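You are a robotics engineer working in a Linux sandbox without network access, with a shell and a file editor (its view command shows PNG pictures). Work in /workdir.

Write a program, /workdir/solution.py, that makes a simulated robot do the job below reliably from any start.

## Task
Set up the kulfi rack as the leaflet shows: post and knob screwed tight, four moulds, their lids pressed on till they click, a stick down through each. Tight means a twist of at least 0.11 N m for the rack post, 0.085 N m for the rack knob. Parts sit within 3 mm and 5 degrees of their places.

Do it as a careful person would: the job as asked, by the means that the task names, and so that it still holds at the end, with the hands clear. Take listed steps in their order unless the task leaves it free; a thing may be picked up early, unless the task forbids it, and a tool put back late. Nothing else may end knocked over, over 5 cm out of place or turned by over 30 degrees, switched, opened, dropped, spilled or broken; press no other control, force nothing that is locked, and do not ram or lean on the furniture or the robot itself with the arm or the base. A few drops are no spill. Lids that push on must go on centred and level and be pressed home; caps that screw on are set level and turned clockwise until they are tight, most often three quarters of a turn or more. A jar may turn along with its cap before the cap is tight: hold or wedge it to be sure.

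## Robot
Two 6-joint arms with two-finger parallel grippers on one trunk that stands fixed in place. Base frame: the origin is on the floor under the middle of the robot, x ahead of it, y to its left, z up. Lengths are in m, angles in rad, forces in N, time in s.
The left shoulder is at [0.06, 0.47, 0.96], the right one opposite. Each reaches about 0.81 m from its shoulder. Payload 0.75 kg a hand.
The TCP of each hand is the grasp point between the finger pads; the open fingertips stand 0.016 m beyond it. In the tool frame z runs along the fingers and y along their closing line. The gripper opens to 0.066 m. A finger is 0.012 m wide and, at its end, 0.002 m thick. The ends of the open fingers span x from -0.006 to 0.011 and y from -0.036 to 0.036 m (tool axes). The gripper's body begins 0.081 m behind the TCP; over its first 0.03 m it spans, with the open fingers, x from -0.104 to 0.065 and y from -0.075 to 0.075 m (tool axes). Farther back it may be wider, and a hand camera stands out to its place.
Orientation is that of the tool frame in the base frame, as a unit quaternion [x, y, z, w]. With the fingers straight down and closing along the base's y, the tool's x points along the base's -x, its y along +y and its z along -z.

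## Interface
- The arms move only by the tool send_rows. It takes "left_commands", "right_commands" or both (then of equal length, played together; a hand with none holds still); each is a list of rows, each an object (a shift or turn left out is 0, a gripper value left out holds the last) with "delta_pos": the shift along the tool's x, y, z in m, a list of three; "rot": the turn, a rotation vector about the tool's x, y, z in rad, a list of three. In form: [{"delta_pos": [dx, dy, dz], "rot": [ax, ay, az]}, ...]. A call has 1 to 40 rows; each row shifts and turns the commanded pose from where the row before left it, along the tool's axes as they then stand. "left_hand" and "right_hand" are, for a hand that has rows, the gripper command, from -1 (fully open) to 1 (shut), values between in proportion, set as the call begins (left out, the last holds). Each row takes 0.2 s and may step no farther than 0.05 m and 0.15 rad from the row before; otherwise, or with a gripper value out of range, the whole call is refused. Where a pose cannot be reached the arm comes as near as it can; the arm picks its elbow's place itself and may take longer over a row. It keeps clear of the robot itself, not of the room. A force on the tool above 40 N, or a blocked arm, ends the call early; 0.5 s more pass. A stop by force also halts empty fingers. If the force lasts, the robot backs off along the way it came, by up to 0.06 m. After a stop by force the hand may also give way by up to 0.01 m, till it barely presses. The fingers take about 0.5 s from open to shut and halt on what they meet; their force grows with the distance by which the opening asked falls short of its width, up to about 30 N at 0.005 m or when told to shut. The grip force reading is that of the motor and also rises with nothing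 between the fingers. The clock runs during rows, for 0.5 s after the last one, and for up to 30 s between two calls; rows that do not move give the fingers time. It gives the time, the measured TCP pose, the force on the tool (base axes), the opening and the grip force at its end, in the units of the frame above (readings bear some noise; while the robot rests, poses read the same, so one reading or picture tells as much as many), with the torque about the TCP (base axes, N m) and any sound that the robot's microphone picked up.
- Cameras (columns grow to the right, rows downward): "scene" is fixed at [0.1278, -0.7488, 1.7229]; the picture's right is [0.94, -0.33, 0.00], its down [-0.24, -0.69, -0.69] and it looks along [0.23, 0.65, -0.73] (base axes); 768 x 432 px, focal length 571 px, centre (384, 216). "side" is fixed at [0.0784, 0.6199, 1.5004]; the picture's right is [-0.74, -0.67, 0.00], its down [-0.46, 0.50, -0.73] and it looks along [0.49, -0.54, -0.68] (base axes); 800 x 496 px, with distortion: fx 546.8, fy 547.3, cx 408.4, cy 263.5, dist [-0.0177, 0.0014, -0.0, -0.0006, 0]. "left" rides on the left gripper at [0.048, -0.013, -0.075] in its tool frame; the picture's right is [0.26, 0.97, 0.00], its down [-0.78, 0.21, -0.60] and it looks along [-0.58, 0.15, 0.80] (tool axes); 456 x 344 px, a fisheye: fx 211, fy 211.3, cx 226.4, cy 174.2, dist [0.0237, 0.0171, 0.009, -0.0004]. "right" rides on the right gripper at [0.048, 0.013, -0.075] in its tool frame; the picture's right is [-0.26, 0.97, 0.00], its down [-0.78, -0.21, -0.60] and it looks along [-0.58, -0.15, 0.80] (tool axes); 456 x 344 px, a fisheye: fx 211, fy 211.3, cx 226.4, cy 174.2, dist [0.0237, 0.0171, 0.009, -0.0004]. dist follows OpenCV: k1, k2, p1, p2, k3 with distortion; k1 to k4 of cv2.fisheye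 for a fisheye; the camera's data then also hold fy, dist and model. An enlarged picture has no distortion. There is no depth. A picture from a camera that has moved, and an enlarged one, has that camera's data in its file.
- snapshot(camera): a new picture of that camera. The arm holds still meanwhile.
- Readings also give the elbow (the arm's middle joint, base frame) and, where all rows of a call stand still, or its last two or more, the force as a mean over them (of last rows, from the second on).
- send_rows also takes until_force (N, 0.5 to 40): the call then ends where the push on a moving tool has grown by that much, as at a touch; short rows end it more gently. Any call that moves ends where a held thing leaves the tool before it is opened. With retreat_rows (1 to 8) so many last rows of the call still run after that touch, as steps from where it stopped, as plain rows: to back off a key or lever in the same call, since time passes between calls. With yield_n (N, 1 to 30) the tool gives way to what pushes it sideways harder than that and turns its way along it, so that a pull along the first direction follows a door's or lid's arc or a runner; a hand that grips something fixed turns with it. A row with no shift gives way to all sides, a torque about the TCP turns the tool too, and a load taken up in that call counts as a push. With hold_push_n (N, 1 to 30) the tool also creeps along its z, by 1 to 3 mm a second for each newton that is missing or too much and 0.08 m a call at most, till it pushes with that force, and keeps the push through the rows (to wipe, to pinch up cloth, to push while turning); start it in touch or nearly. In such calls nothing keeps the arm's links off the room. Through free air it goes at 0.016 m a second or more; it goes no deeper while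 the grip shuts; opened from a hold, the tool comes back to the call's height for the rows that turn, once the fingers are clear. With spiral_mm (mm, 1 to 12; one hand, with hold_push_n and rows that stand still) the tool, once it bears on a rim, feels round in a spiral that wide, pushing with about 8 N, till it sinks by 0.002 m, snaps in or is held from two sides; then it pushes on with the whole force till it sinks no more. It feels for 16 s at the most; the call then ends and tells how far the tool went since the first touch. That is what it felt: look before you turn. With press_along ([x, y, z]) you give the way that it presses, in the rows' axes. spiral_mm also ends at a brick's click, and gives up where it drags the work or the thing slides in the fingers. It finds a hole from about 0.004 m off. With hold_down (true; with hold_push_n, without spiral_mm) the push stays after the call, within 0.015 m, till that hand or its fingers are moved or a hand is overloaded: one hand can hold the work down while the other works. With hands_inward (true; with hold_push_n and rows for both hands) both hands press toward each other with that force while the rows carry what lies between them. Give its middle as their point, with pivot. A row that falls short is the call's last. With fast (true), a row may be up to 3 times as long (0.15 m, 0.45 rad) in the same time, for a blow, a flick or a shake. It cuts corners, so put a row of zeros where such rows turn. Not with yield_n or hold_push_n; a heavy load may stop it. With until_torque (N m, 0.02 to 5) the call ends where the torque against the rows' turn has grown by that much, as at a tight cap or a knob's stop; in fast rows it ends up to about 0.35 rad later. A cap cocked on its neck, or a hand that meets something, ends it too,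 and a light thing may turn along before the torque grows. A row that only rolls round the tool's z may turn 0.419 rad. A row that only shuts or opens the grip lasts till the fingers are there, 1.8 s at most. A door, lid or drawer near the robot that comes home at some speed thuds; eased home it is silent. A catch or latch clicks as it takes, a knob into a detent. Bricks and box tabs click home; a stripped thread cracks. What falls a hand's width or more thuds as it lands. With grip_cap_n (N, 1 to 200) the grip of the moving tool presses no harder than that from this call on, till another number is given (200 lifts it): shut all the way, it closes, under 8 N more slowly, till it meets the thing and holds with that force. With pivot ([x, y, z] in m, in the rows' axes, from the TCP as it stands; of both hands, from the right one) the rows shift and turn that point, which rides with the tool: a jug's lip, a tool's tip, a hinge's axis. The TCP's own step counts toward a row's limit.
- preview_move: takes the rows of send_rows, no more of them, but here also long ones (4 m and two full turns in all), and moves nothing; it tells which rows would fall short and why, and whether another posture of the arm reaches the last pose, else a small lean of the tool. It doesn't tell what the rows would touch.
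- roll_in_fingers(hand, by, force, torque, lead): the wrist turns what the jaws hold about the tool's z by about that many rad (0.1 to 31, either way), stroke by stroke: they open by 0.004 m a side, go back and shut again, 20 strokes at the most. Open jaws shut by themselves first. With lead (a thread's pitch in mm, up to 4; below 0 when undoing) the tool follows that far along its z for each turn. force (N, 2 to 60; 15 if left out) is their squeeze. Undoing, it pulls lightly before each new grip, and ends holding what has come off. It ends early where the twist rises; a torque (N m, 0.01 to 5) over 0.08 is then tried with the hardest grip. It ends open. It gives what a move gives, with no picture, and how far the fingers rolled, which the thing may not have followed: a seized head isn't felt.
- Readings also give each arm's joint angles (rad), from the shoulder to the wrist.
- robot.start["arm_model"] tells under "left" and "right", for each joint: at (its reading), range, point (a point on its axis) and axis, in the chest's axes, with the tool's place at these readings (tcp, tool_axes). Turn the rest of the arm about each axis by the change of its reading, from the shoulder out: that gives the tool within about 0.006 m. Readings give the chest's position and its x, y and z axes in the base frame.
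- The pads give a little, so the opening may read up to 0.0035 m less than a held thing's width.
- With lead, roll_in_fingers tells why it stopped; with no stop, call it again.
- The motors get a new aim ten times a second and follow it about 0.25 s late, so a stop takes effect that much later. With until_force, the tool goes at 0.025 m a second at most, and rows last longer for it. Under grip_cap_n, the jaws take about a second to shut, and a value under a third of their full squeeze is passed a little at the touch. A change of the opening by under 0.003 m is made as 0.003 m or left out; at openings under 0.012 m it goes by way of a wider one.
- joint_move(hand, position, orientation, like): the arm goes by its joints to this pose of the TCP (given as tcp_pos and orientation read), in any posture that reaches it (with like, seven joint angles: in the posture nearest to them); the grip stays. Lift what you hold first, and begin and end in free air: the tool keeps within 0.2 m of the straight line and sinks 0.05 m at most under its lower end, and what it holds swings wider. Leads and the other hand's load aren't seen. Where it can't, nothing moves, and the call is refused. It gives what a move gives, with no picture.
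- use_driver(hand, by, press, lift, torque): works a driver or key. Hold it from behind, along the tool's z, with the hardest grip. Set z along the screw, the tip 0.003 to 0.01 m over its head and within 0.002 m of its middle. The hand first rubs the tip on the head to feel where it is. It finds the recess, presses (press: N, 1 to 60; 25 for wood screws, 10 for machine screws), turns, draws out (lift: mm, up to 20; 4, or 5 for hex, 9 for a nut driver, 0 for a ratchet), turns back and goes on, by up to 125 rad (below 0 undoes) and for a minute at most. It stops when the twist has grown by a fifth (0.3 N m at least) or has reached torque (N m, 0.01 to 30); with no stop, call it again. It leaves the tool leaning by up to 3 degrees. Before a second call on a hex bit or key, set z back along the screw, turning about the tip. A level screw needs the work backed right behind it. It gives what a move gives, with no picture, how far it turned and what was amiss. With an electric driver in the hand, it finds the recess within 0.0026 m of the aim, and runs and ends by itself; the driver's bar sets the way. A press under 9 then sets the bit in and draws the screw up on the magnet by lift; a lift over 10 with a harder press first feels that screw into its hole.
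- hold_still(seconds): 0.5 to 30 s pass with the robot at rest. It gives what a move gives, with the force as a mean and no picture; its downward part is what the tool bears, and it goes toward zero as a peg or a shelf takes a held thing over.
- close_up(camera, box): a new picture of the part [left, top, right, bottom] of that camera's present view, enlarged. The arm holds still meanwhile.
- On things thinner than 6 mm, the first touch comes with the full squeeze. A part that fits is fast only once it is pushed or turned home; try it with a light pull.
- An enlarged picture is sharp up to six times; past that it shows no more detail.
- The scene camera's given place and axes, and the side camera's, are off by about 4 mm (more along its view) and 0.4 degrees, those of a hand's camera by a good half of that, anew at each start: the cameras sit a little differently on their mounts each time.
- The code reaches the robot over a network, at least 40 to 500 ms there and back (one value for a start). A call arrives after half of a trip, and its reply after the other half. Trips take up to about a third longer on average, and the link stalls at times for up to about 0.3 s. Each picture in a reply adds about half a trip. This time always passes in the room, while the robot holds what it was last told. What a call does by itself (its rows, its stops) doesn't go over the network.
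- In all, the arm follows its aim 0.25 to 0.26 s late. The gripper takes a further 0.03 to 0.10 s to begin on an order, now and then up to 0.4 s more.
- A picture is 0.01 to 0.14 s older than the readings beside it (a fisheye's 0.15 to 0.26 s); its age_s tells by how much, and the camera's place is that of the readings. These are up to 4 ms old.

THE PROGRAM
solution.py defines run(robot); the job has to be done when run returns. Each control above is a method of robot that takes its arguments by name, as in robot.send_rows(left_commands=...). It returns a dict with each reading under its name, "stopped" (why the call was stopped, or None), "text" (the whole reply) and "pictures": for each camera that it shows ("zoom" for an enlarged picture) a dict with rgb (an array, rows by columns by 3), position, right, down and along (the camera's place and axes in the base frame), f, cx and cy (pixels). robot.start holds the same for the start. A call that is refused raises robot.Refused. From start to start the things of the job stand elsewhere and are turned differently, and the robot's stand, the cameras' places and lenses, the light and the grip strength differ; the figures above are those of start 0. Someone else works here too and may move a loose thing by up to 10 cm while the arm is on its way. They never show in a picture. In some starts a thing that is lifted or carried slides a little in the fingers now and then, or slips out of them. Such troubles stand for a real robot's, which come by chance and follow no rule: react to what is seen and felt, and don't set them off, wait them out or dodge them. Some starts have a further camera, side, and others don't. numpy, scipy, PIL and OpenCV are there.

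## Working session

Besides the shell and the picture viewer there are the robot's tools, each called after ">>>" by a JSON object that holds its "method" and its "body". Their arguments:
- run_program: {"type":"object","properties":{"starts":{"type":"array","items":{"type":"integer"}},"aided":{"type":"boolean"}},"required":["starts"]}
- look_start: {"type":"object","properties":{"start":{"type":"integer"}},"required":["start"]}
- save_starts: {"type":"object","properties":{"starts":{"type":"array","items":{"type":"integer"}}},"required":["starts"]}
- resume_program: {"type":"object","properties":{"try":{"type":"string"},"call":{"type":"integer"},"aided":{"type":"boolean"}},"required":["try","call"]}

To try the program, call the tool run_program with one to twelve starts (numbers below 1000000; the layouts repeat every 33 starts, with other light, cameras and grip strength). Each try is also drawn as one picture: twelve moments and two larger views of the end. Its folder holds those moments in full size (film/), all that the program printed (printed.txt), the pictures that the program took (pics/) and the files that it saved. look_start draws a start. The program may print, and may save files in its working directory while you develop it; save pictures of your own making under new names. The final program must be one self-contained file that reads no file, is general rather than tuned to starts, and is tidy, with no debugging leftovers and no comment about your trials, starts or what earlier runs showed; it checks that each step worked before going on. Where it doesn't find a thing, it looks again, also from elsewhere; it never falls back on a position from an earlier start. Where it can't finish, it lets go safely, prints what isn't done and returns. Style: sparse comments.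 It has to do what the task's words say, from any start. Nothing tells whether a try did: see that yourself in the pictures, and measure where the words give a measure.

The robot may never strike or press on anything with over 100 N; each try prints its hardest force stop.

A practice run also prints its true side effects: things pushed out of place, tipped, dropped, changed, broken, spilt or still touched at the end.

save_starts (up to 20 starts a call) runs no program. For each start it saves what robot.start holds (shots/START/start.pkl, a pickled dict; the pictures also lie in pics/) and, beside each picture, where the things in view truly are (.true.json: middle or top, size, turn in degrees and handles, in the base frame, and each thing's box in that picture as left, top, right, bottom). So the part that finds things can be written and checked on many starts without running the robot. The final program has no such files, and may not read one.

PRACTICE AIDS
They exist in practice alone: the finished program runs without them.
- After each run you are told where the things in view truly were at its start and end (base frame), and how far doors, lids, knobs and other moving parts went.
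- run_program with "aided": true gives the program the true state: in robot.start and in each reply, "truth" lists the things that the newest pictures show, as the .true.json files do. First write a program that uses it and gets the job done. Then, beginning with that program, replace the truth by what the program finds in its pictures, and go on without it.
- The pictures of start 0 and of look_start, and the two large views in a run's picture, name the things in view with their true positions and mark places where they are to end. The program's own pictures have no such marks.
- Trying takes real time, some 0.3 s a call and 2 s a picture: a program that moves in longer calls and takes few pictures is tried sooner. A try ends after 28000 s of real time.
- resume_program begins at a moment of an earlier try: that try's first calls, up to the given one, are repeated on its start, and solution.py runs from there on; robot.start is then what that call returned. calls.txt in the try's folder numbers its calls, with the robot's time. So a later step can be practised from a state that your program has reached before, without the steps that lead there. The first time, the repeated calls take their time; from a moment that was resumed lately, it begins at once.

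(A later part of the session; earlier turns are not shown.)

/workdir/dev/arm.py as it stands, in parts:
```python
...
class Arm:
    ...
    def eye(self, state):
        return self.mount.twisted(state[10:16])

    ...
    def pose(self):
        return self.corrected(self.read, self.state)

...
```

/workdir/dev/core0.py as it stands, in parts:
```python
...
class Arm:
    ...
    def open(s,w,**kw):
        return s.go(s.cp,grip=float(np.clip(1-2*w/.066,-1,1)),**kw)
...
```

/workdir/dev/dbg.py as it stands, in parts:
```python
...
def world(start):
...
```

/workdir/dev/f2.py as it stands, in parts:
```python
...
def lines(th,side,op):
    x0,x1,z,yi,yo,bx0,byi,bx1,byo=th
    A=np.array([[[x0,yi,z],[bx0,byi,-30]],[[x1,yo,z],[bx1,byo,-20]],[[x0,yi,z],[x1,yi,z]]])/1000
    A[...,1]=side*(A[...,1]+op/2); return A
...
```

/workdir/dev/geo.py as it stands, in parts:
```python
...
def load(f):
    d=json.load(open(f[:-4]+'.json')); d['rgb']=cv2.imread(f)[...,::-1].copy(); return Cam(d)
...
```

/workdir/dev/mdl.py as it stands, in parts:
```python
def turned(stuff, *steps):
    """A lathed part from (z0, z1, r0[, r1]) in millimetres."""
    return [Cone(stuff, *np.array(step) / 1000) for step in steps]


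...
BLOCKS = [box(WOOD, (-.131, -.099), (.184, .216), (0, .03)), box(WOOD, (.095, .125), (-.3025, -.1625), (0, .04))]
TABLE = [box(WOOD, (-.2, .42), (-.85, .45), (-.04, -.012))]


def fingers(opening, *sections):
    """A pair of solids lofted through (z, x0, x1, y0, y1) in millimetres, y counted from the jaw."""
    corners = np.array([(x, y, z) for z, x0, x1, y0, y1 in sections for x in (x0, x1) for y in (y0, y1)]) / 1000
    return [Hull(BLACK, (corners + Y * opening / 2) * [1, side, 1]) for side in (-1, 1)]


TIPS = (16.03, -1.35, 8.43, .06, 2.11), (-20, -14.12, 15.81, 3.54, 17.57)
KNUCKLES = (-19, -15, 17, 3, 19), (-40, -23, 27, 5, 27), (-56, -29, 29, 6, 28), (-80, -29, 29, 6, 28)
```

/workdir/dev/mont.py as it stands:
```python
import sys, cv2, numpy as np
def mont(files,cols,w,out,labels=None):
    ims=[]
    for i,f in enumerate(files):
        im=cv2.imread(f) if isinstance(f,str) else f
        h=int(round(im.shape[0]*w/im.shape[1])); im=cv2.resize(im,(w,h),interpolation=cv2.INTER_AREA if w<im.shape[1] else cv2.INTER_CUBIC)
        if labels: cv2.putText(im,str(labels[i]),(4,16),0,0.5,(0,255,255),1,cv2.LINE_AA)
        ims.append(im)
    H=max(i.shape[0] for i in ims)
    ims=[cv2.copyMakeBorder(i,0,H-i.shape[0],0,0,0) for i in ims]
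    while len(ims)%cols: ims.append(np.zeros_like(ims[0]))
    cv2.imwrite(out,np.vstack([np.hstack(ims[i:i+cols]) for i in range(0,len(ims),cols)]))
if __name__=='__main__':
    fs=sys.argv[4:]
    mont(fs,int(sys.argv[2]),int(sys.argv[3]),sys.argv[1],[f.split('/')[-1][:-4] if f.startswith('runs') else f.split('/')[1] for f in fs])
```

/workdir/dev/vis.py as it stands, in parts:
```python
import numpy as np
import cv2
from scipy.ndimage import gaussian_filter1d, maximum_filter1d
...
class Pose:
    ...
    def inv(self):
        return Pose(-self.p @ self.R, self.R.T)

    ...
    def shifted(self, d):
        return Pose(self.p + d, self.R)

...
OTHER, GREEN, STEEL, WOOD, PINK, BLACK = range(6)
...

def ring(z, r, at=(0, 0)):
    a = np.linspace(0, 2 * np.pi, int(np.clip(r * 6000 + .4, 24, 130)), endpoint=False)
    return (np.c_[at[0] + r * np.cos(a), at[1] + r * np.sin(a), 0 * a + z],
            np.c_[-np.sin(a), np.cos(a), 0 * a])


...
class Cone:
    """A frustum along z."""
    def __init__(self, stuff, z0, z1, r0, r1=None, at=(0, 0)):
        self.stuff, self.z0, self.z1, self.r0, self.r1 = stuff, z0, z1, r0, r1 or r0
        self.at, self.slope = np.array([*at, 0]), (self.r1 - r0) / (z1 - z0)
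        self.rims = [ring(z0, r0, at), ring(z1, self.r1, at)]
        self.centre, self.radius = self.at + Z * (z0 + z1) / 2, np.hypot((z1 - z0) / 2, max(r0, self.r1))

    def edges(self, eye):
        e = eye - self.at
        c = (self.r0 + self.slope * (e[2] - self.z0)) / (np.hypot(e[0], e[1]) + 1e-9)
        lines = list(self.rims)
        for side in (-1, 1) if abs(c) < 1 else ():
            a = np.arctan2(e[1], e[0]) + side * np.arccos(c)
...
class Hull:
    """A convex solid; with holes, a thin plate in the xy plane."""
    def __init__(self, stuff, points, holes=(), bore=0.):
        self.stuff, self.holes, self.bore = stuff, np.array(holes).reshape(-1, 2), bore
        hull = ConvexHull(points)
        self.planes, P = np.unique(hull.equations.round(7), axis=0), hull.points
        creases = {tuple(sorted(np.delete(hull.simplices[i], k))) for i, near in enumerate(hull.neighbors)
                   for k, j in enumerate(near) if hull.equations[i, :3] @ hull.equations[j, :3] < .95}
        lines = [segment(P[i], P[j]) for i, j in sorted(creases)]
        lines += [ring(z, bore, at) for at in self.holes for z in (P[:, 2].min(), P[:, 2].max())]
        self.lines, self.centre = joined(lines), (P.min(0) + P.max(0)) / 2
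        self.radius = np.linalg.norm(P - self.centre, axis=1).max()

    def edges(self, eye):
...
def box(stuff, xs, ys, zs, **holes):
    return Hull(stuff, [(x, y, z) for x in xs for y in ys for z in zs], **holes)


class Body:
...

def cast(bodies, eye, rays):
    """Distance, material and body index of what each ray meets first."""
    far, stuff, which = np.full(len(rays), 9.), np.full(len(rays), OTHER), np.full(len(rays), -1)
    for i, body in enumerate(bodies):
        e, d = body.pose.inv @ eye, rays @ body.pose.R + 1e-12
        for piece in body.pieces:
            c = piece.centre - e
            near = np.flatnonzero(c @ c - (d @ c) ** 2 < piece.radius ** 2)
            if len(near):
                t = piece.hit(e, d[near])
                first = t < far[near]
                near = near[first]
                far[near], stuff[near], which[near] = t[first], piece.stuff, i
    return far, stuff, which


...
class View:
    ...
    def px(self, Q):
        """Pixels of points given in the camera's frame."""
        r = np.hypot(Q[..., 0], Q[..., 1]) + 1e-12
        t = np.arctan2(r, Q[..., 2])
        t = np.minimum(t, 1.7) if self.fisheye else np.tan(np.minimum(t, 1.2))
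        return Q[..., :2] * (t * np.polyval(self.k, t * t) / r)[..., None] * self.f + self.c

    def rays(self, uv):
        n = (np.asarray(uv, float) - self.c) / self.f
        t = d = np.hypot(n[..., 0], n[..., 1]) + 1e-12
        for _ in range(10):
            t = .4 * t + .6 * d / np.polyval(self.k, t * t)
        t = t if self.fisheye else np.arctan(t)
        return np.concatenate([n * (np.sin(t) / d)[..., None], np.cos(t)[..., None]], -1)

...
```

View /tmp/a.png

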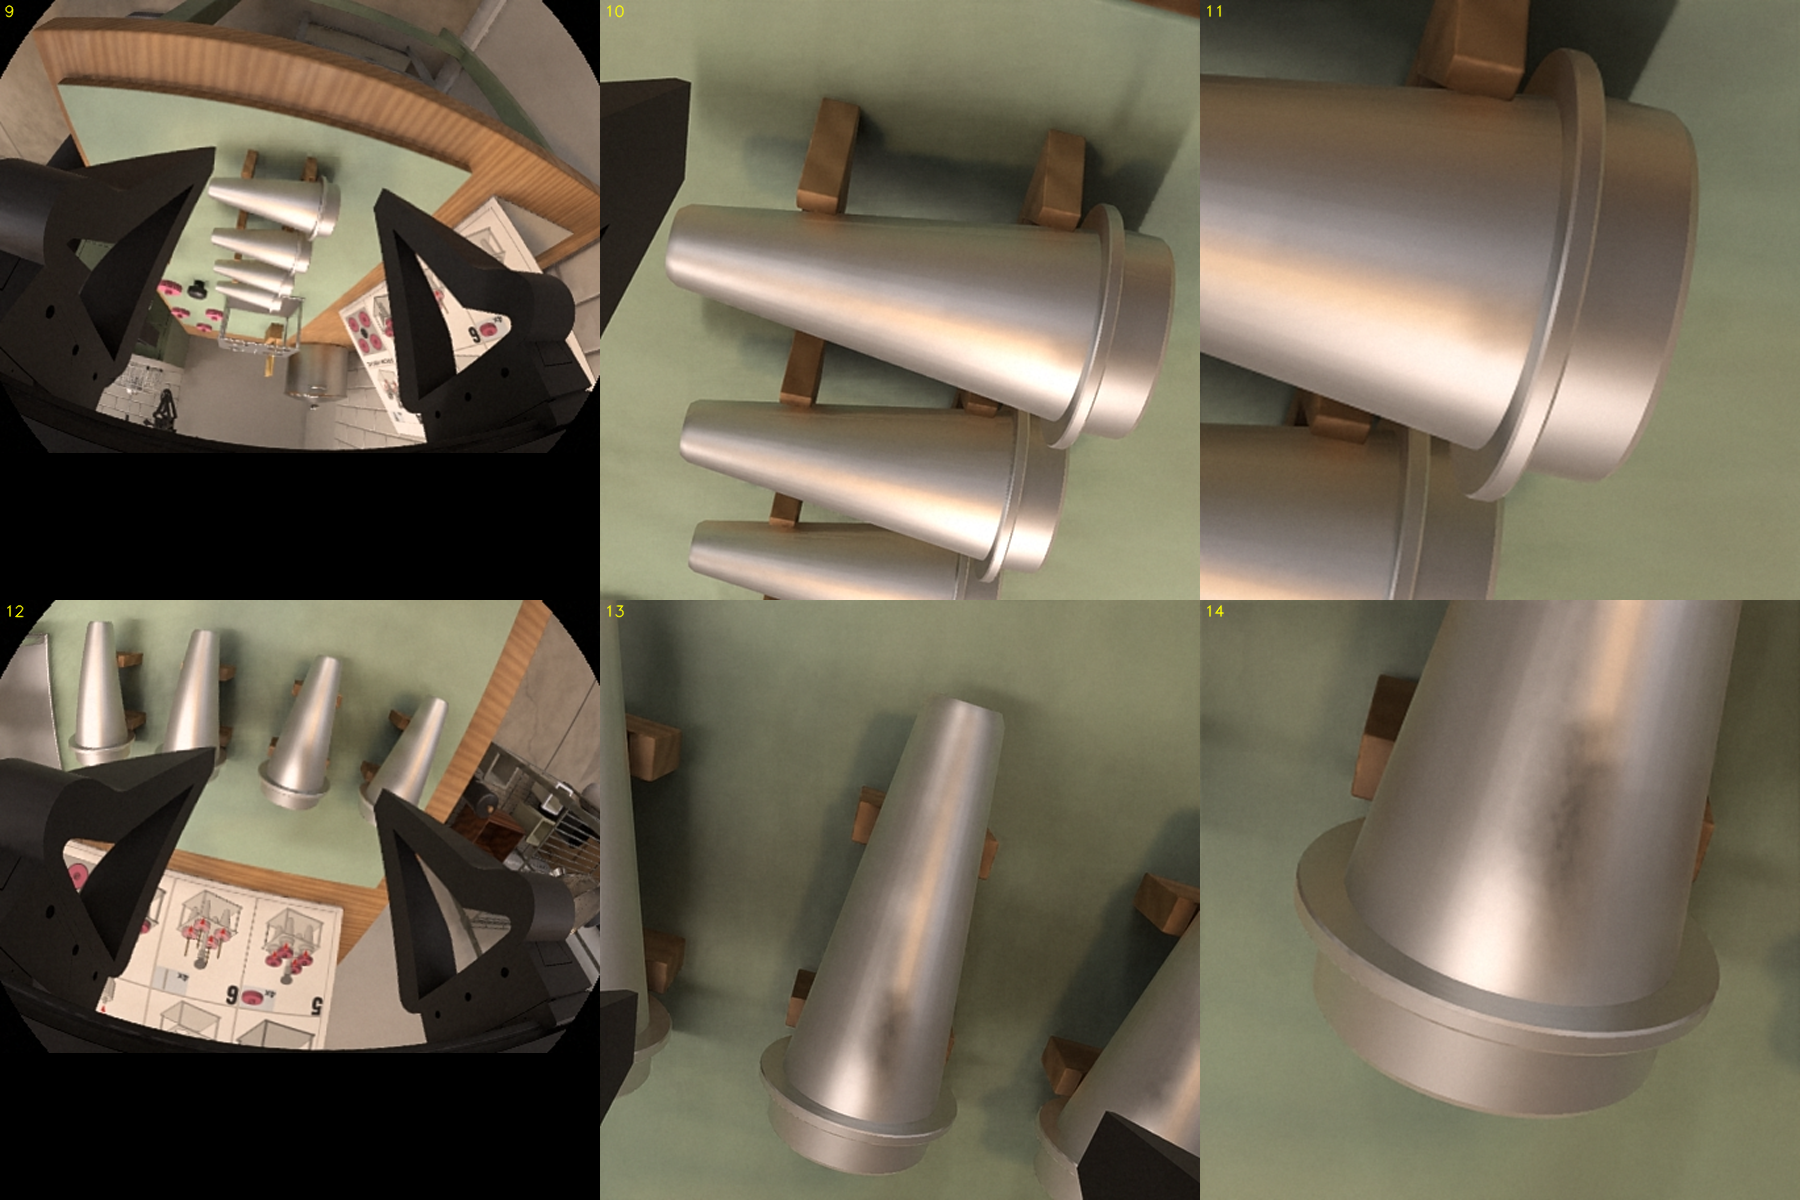

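View /tmp/b.png

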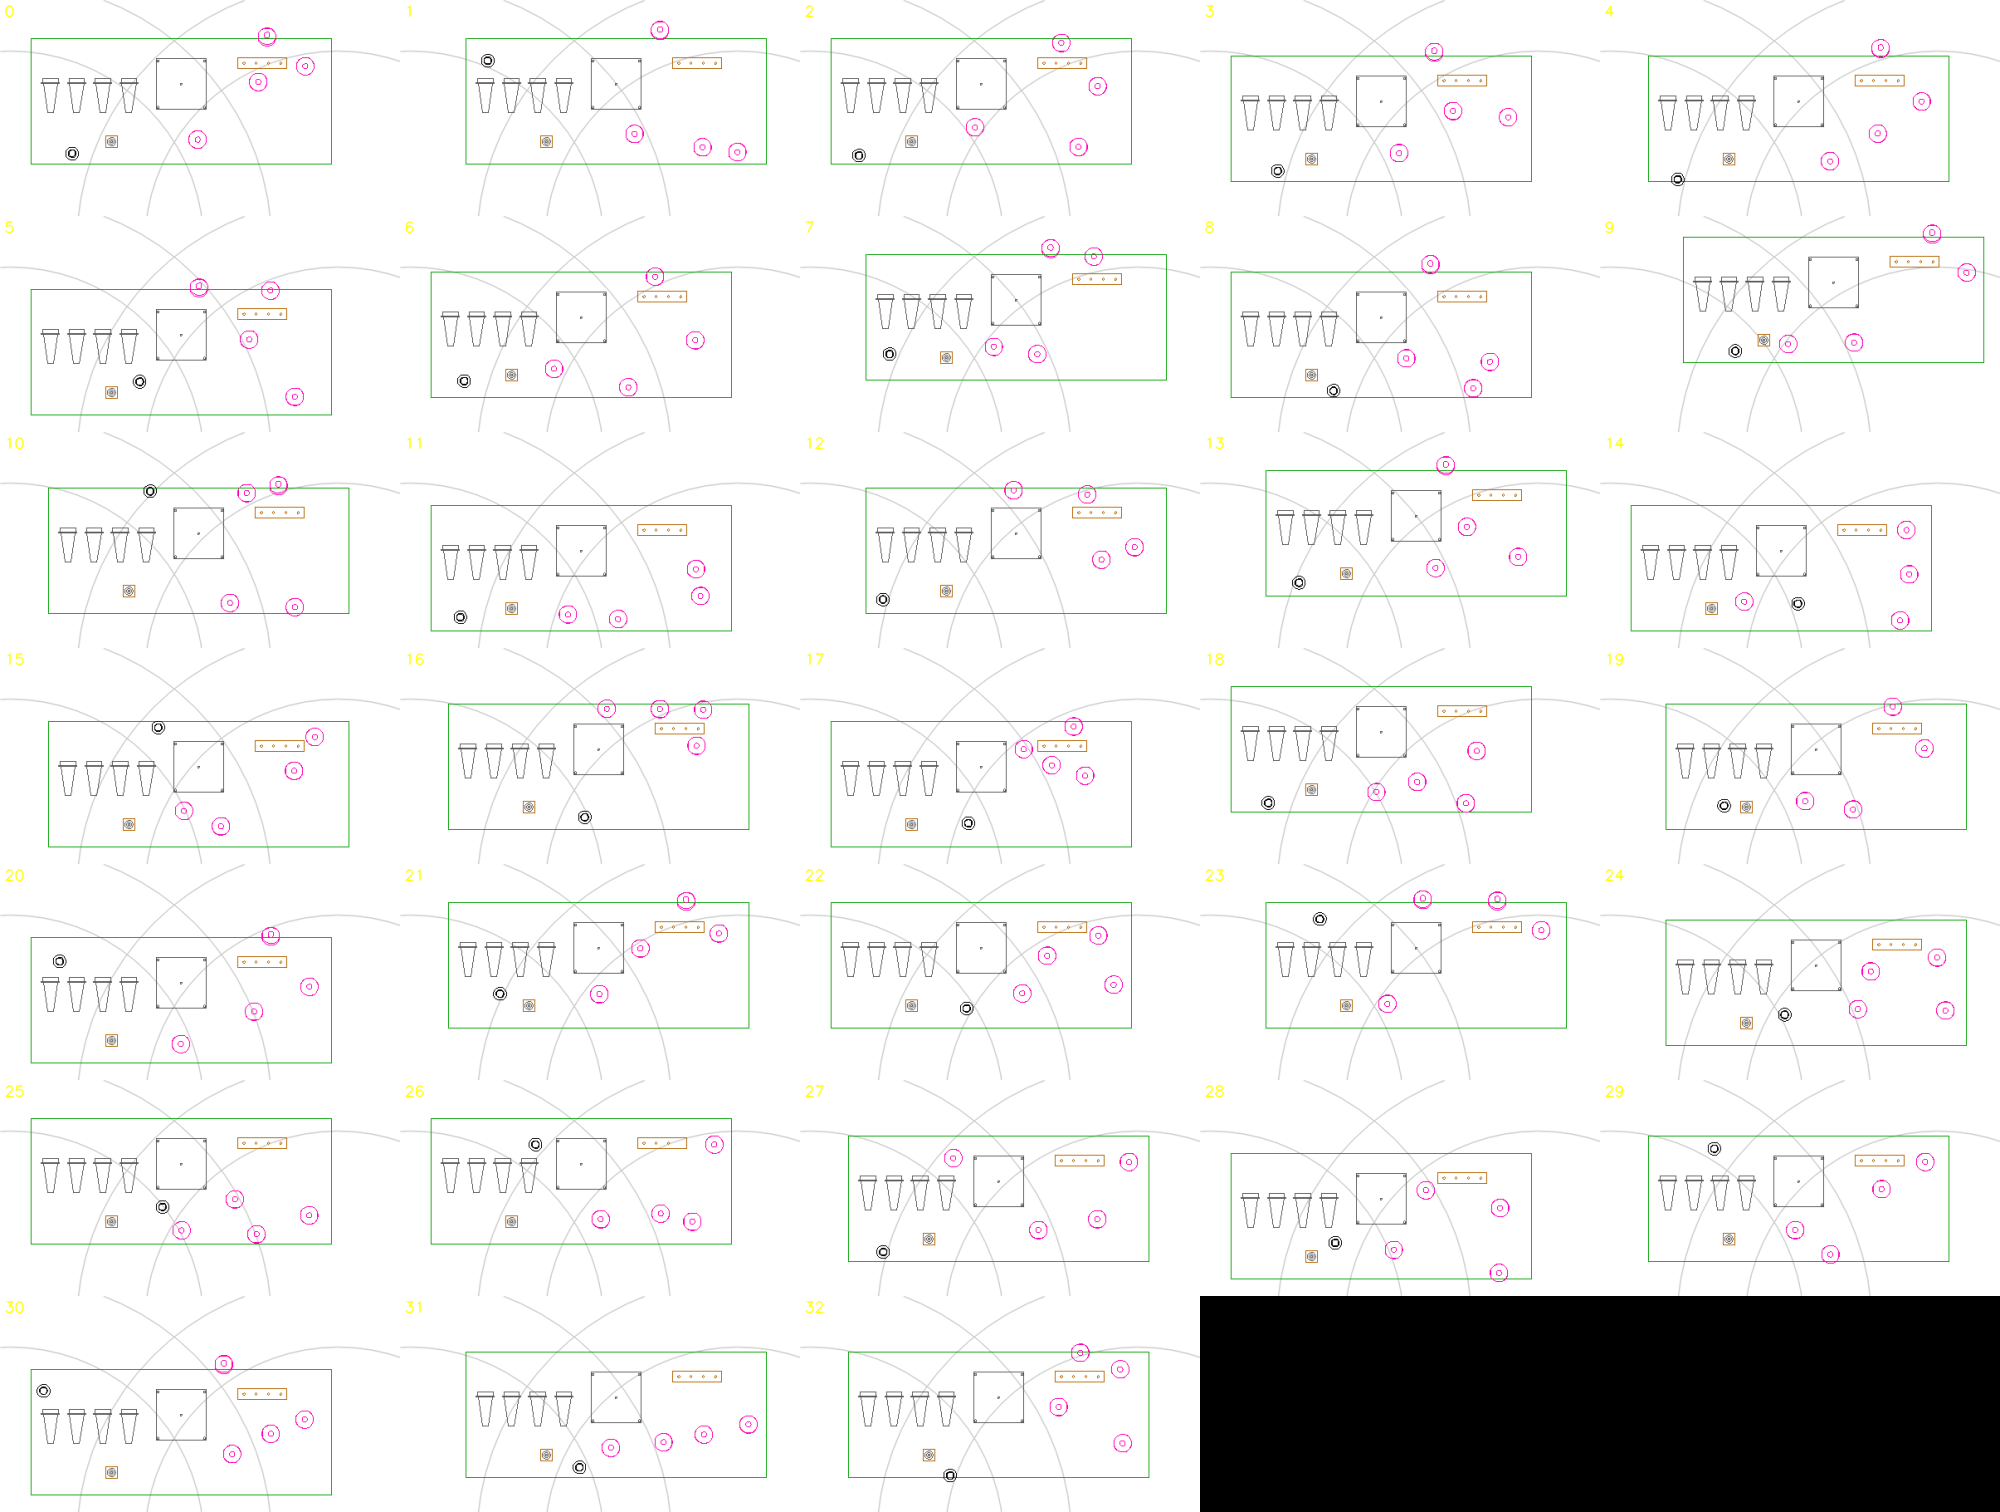

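```bash
cd /workdir/dev; cat > g1.py <<'E'
from dbg import *
st=pickle.load(open('/workdir/shots/0/start.pkl','rb')); V={k:View(p) for k,p in st['pictures'].items()}
def tri(*obs):
    A=np.zeros((3,3));b=np.zeros(3)
    for k,u in obs:
        d=V[k].read.R@V[k].rays(np.array(u,float)); M=np.eye(3)-np.outer(d,d); A+=M;b+=M@V[k].read.p
    return np.linalg.solve(A,b)
B=np.array([.469,-.02,.742])
C=[tri(('scene',a),('side',b))-B for a,b in (((517,53),(187,176)),((622,158),(372,95)),((543,262),(423,228)),((452,146),(268,330)))]
print(np.round(C,3))
ims=[]
for s in (0,9,5,12,2,23,16,7):
    st=pickle.load(open(f'/workdir/shots/{s}/start.pkl','rb')); Bp=world(s)[0].pose
    for k in('scene','side'):
        v=View(st['pictures'][k]); im=st['pictures'][k]['rgb'][...,::-1].copy()
        u=v.px(v.read.inv@(Bp@np.array(C))); cv2.polylines(im,[u.astype(np.int32)],True,(0,0,255),1)
        for z in(-.012,.16):
            u=v.px(v.read.inv@(Bp@ring(z,.125,(.335,-.53))[0])); cv2.polylines(im,[u.astype(np.int32)],True,(255,0,0),1)
        ims.append(im)
mont(ims,4,480,'/tmp/a.png')
E
python3 g1.py
```

```text
[[ 0.375  0.328  0.252]
 [ 0.372 -0.089  0.251]
 [ 0.245 -0.095 -0.022]
 [ 0.229  0.335 -0.007]]
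```

View /tmp/a.png

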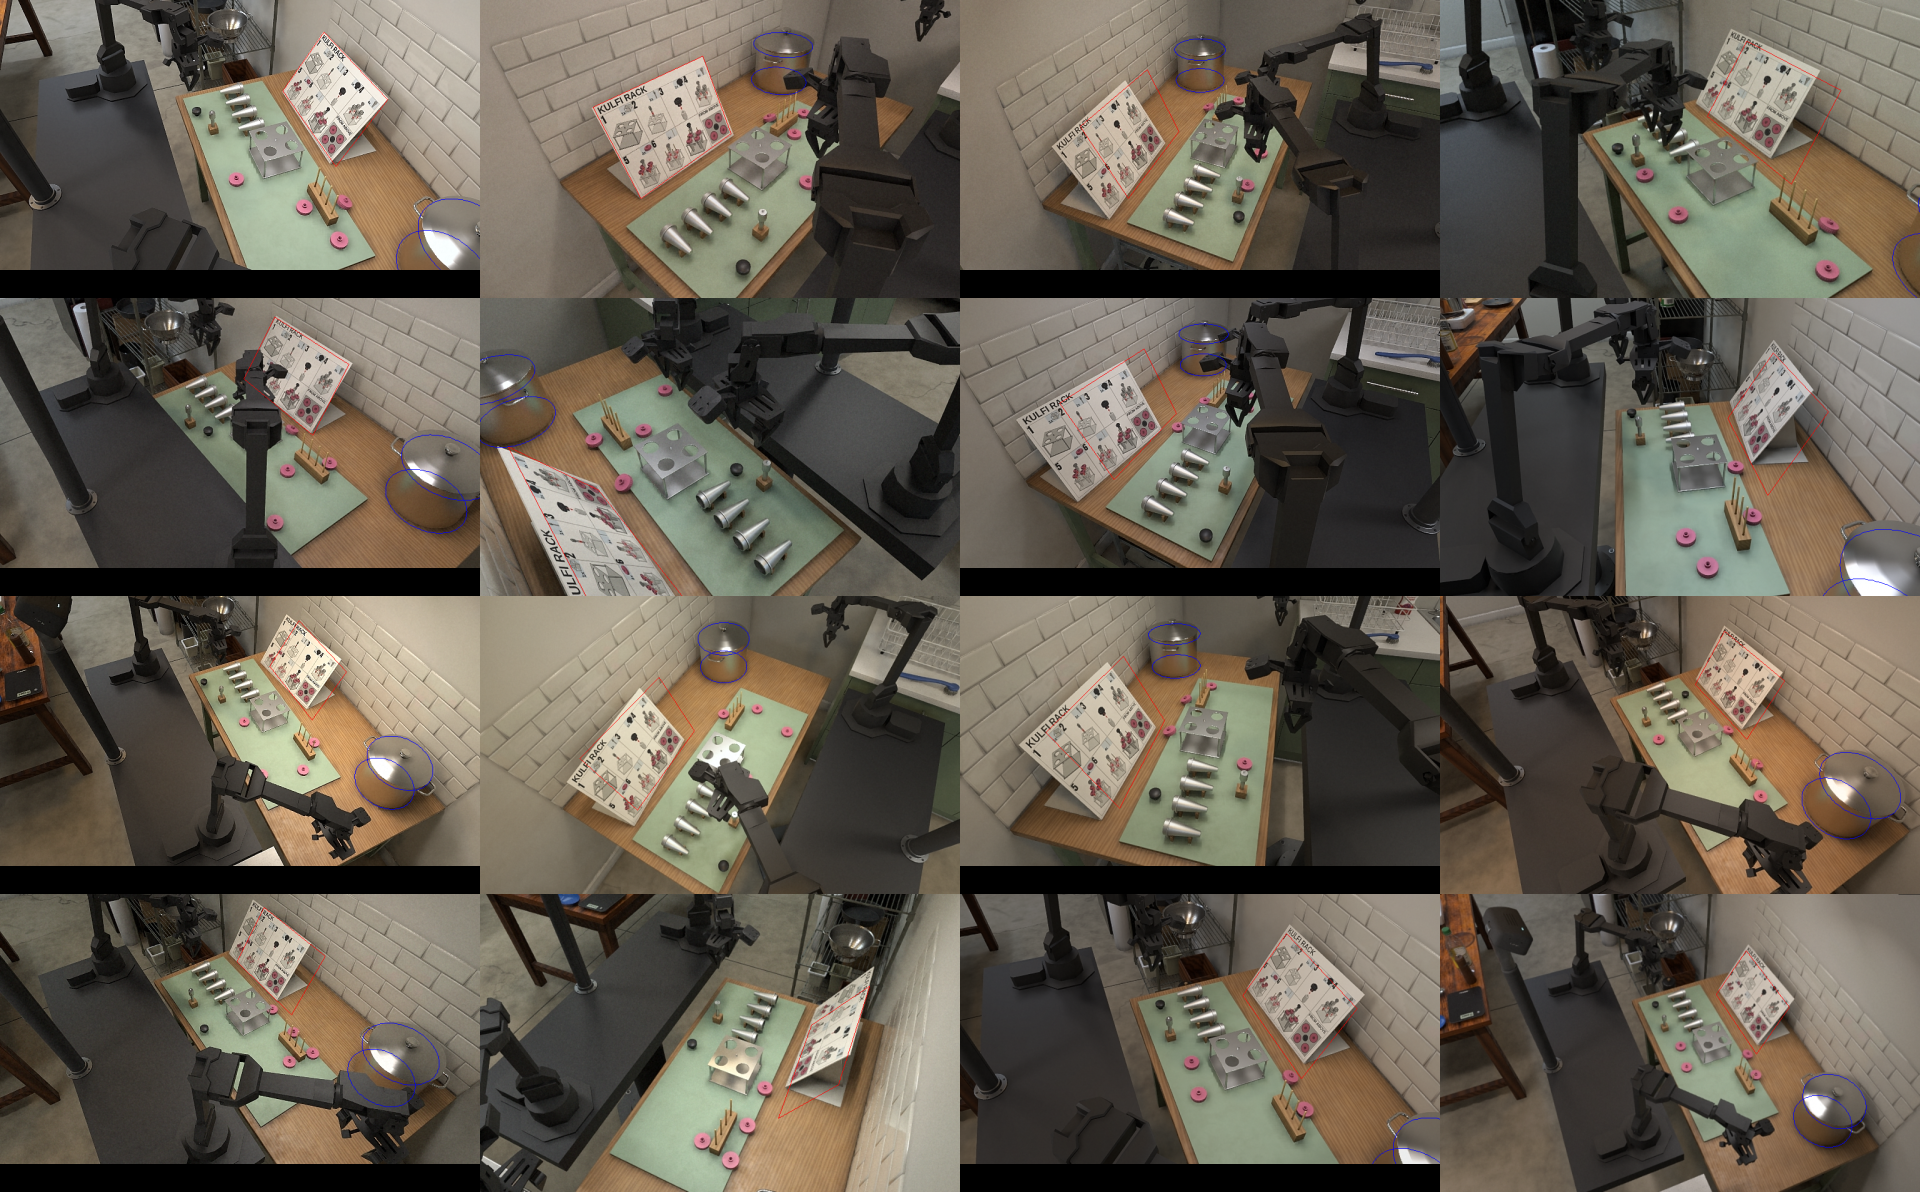

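```bash
cd /workdir/dev; cat > g2.py <<'E'
from dbg import *
ims=[]
for s,k in ((0,'scene'),(5,'side'),(16,'side'),(12,'side')):
    st=pickle.load(open(f'/workdir/shots/{s}/start.pkl','rb')); Bp=world(s)[0].pose
    v=View(st['pictures'][k]); im=np.clip(st['pictures'][k]['rgb'][...,::-1]*1.6,0,255).astype(np.uint8)
    for z,c in((.833,(0,0,255)),(.80,(255,0,0))):
        P=np.array([[x,y,z] for x,y in [(.17,y) for y in np.linspace(-.6,.6,30)]+[(-.2,.6),(-.2,-.6)]]); u=v.px(v.read.inv@P); cv2.polylines(im,[u.astype(np.int32)],True,c,1)
    ims.append(im)
mont(ims,2,800,'/tmp/a.png')
E
python3 g2.py
```

```text
(no output)
```

View /tmp/a.png

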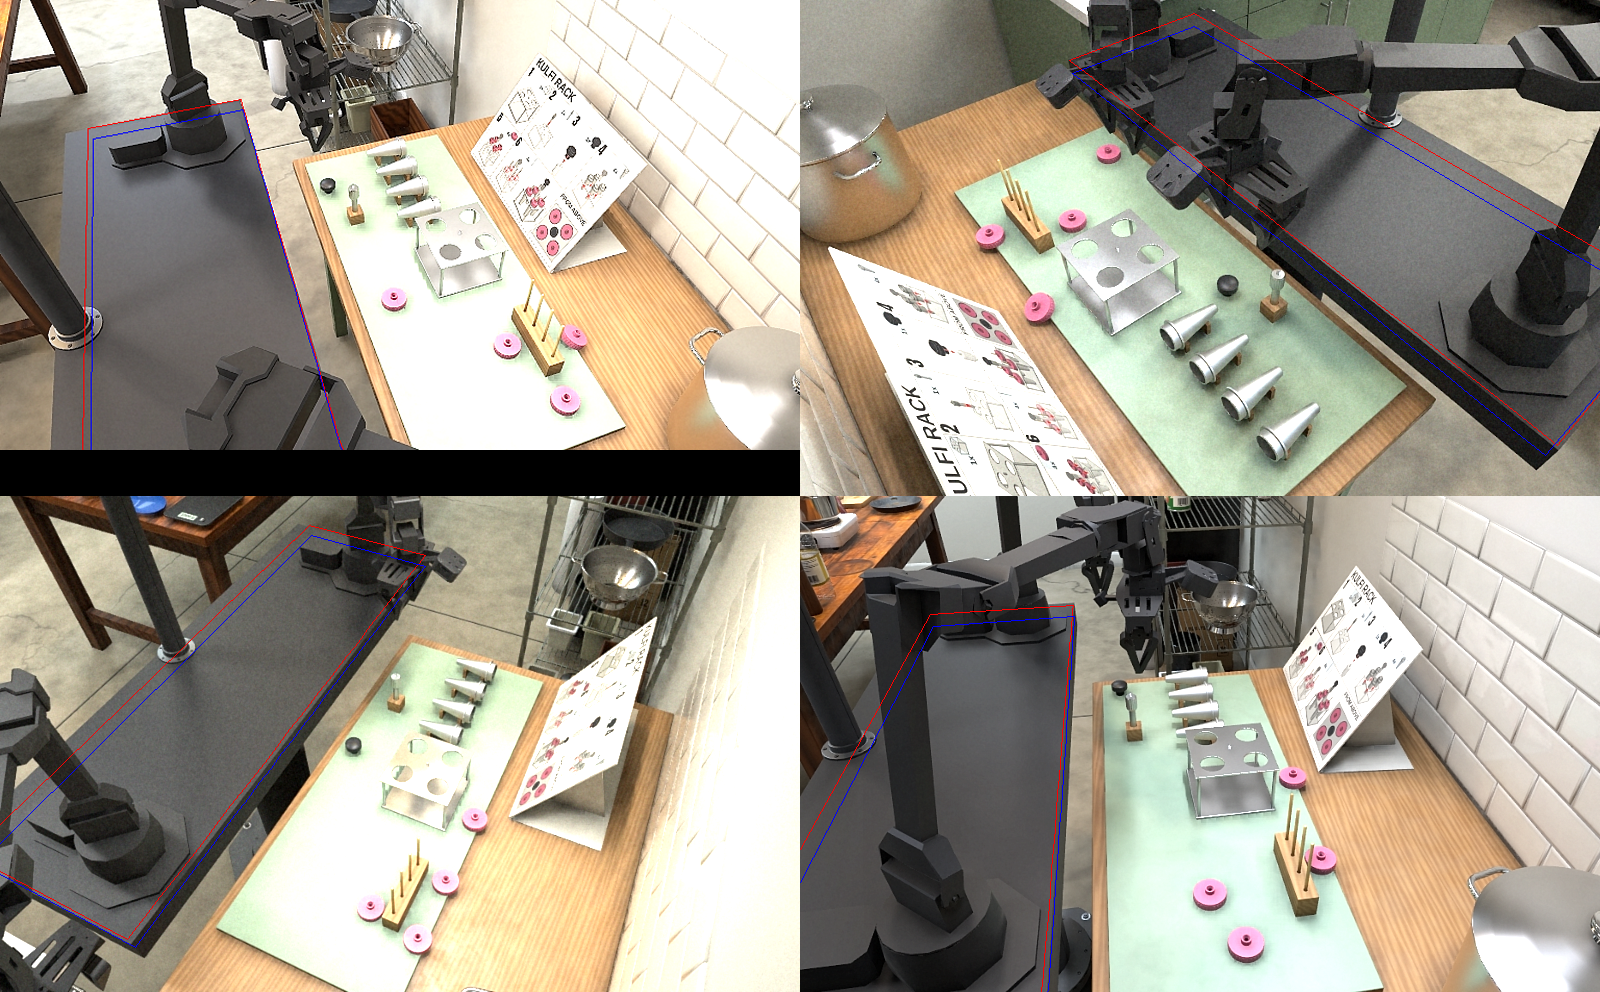

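```bash
cd /workdir/dev
python3 - <<'E'
s=open('vis.py').read()
s=s.replace('''def ring(z, r, at=(0, 0)):
    a = np.linspace(0, 2 * np.pi, int(np.clip(r * 6000 + .4, 24, 130)), endpoint=False)''','''def ring(z, r, at=(0, 0)):
    a = np.linspace(0, 2 * np.pi, int(np.clip(r * 6000 + .4, 24, 130)), endpoint=False)''')
s=s.replace('''        self.centre, self.radius = self.at + Z * (z0 + z1) / 2, np.hypot((z1 - z0) / 2, max(r0, self.r1))
''','''        self.centre, self.radius = self.at + Z * (z0 + z1) / 2, np.hypot((z1 - z0) / 2, max(r0, self.r1))
        rings = np.linspace([z0, r0], [z1, self.r1], min(int((z1 - z0) / .005), 30) + 2)
        self.points = np.vstack([ring(z, r, at)[0][::6] for z, r in rings])

    def moved(self, d):
        return Cone(self.stuff, self.z0 + d[2], self.z1 + d[2], self.r0, self.r1, (self.at + d)[:2])
''')
s=s.replace('''        self.radius = np.linalg.norm(P - self.centre, axis=1).max()
''','''        self.radius, self.points = np.linalg.norm(P - self.centre, axis=1).max(), np.vstack([P, self.lines[0][::5]])
''')
s=s.replace('''def cast(bodies''','''class Obstacles:
    def __init__(self, bodies):
        self.pieces = [(body.pose.inv, piece, body.pose @ piece.points) for body in bodies for piece in body.pieces]
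        self.names = [body.name for body in bodies for _ in body.pieces]
        self.centres = np.array([body.pose @ piece.centre for body in bodies for piece in body.pieces])
        self.radii = np.array([piece.radius for _, piece, _ in self.pieces])

    def gap(self, bodies, enough=.02, least=-1):
        """The clearance of the bodies; it is only worked out between least and enough."""
        gap = enough
        for body in bodies:
            centres = body.pose @ [piece.centre for piece in body.pieces]
            radii, back = np.array([piece.radius for piece in body.pieces]), body.pose.inv
            rough = np.linalg.norm(self.centres[:, None] - centres, axis=2) - self.radii[:, None] - radii
            for i in np.flatnonzero(rough.min(1) < gap):
                into, other, points = self.pieces[i]
                near = [p for p, g in zip(body.pieces, other.gap(into @ centres) - radii) if g < gap]
                if near:
                    found = other.gap(into @ (body.pose @ np.vstack([p.points for p in near]))).min()
                    if other.radius < .15:
                        found = min(found, *(p.gap(back @ points).min() for p in near))
                    if found < gap:
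                        gap, self.nearest = found, self.names[i]
                    if gap < least:
                        return gap
        return gap


def cast(bodies''')
open('vis.py','w').write(s)

s=open('mdl.py').read()
s=s.replace('''TABLE = [box(WOOD, (-.2, .42), (-.85, .45), (-.04, -.012))]
''','''CRADLES = [box(WOOD, (u - .004, u + .004), (v - w, v + w), (0, h))
           for v in .15 + .075 * np.arange(4) for u, w, h in ((-.0025, .0135, .025), (.0425, .018, .02))]
TABLE = [box(WOOD, (-.2, .42), (-.85, .47), (-.04, -.012))]
BACKDROP = [Hull(OTHER, [(x, y, z) for x, z in ((.222, -.012), (.365, .255), (.42, .255), (.42, -.012)) for y in (-.13, .5)]),
            Cone(OTHER, -.012, .21, .135, at=(.335, -.53)), box(OTHER, (.42, .5), (-1, 1), (-.1, 1))]
STAND = [box(BLACK, (-.25, .172), (-.61, .61), (.78, .833))]
''')
s=s.replace('''def fingers(opening, *sections):
    """A pair of solids lofted through (z, x0, x1, y0, y1) in millimetres, y counted from the jaw."""
    corners = np.array([(x, y, z) for z, x0, x1, y0, y1 in sections for x in (x0, x1) for y in (y0, y1)]) / 1000
    return [Hull(BLACK, (corners + Y * opening / 2) * [1, side, 1]) for side in (-1, 1)]
''','''def loft(sections, side=1, out=0):
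    """A black solid through the sections (z, x0, x1, y0, y1), in millimetres."""
    return Hull(BLACK, [(x / 1000, side * (y + out) / 1000, z / 1000) for z, x0, x1, *ys in sections for x in (x0, x1) for y in ys])


@lru_cache(None)
def jaws(millimetres):
    return [loft(sections, side, millimetres / 2) for sections in (TIPS, KNUCKLES) for side in (-1, 1)]


def fingers(opening):
    return jaws(round(opening * 4000) / 4)
''')
s+='''PALM = [((-75, -22, 18, -75, 75), (-108, -33, 28, -75, 75)), ((-85, -38, 15, -22, 22), (-140, -38, 25, -22, 22)),
        ((-93, -112, -62, -23, 23), (-135, -112, -30, -23, 23)), ((-72, 45, 67, 2, 24), (-100, 25, 67, 2, 24)),
        ((-135, -40, 40, -40, 40), (-230, -40, 40, -40, 40))]
LINK = turned(BLACK, (0, 300, 35))
'''
open('mdl.py','w').write(s)
s=open('vis.py').read()
s=s.replace("import numpy as np\n","from functools import lru_cache\n\nimport numpy as np\n",1)
open('vis.py','w').write(s)
E
cat > g3.py <<'E'
from dbg import *
D=pickle.load(open('/workdir/runs/007_start25/rec.pkl','rb'))['rec']; ims=[]
W=world(25); W.append(Body('cr',CRADLES,W[0].pose))
for i in (10,13,12):
    r=D[i]; v=View(r['pic']); cam=Pose(*r['eye']); im=r['pic']['rgb'][...,::-1].copy(); im=cv2.resize(im,None,fx=1.5,fy=1.5)
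    for pc in CRADLES:
        for u in v.px(cam.inv@(W[0].pose.shifted([-.002,-.001,0])@pc.lines[0])): cv2.circle(im,(int(u[0]*1.5),int(u[1]*1.5)),0,(255,0,0),-1)
    ims.append(im)
for i in range(len(D)-8,len(D)): print(i,D[i]['cam'],D[i]['zoom'])
mont(ims,3,684,'/tmp/a.png')
E
python3 g3.py
```

```text
30 right [185, 205, 365, 344]
31 left None
32 right [185, 208, 364, 344]
33 right [184, 206, 364, 344]
34 right [242, 229, 290, 277]
35 left None
36 right [183, 205, 364, 344]
37 right [242, 228, 290, 276]
```

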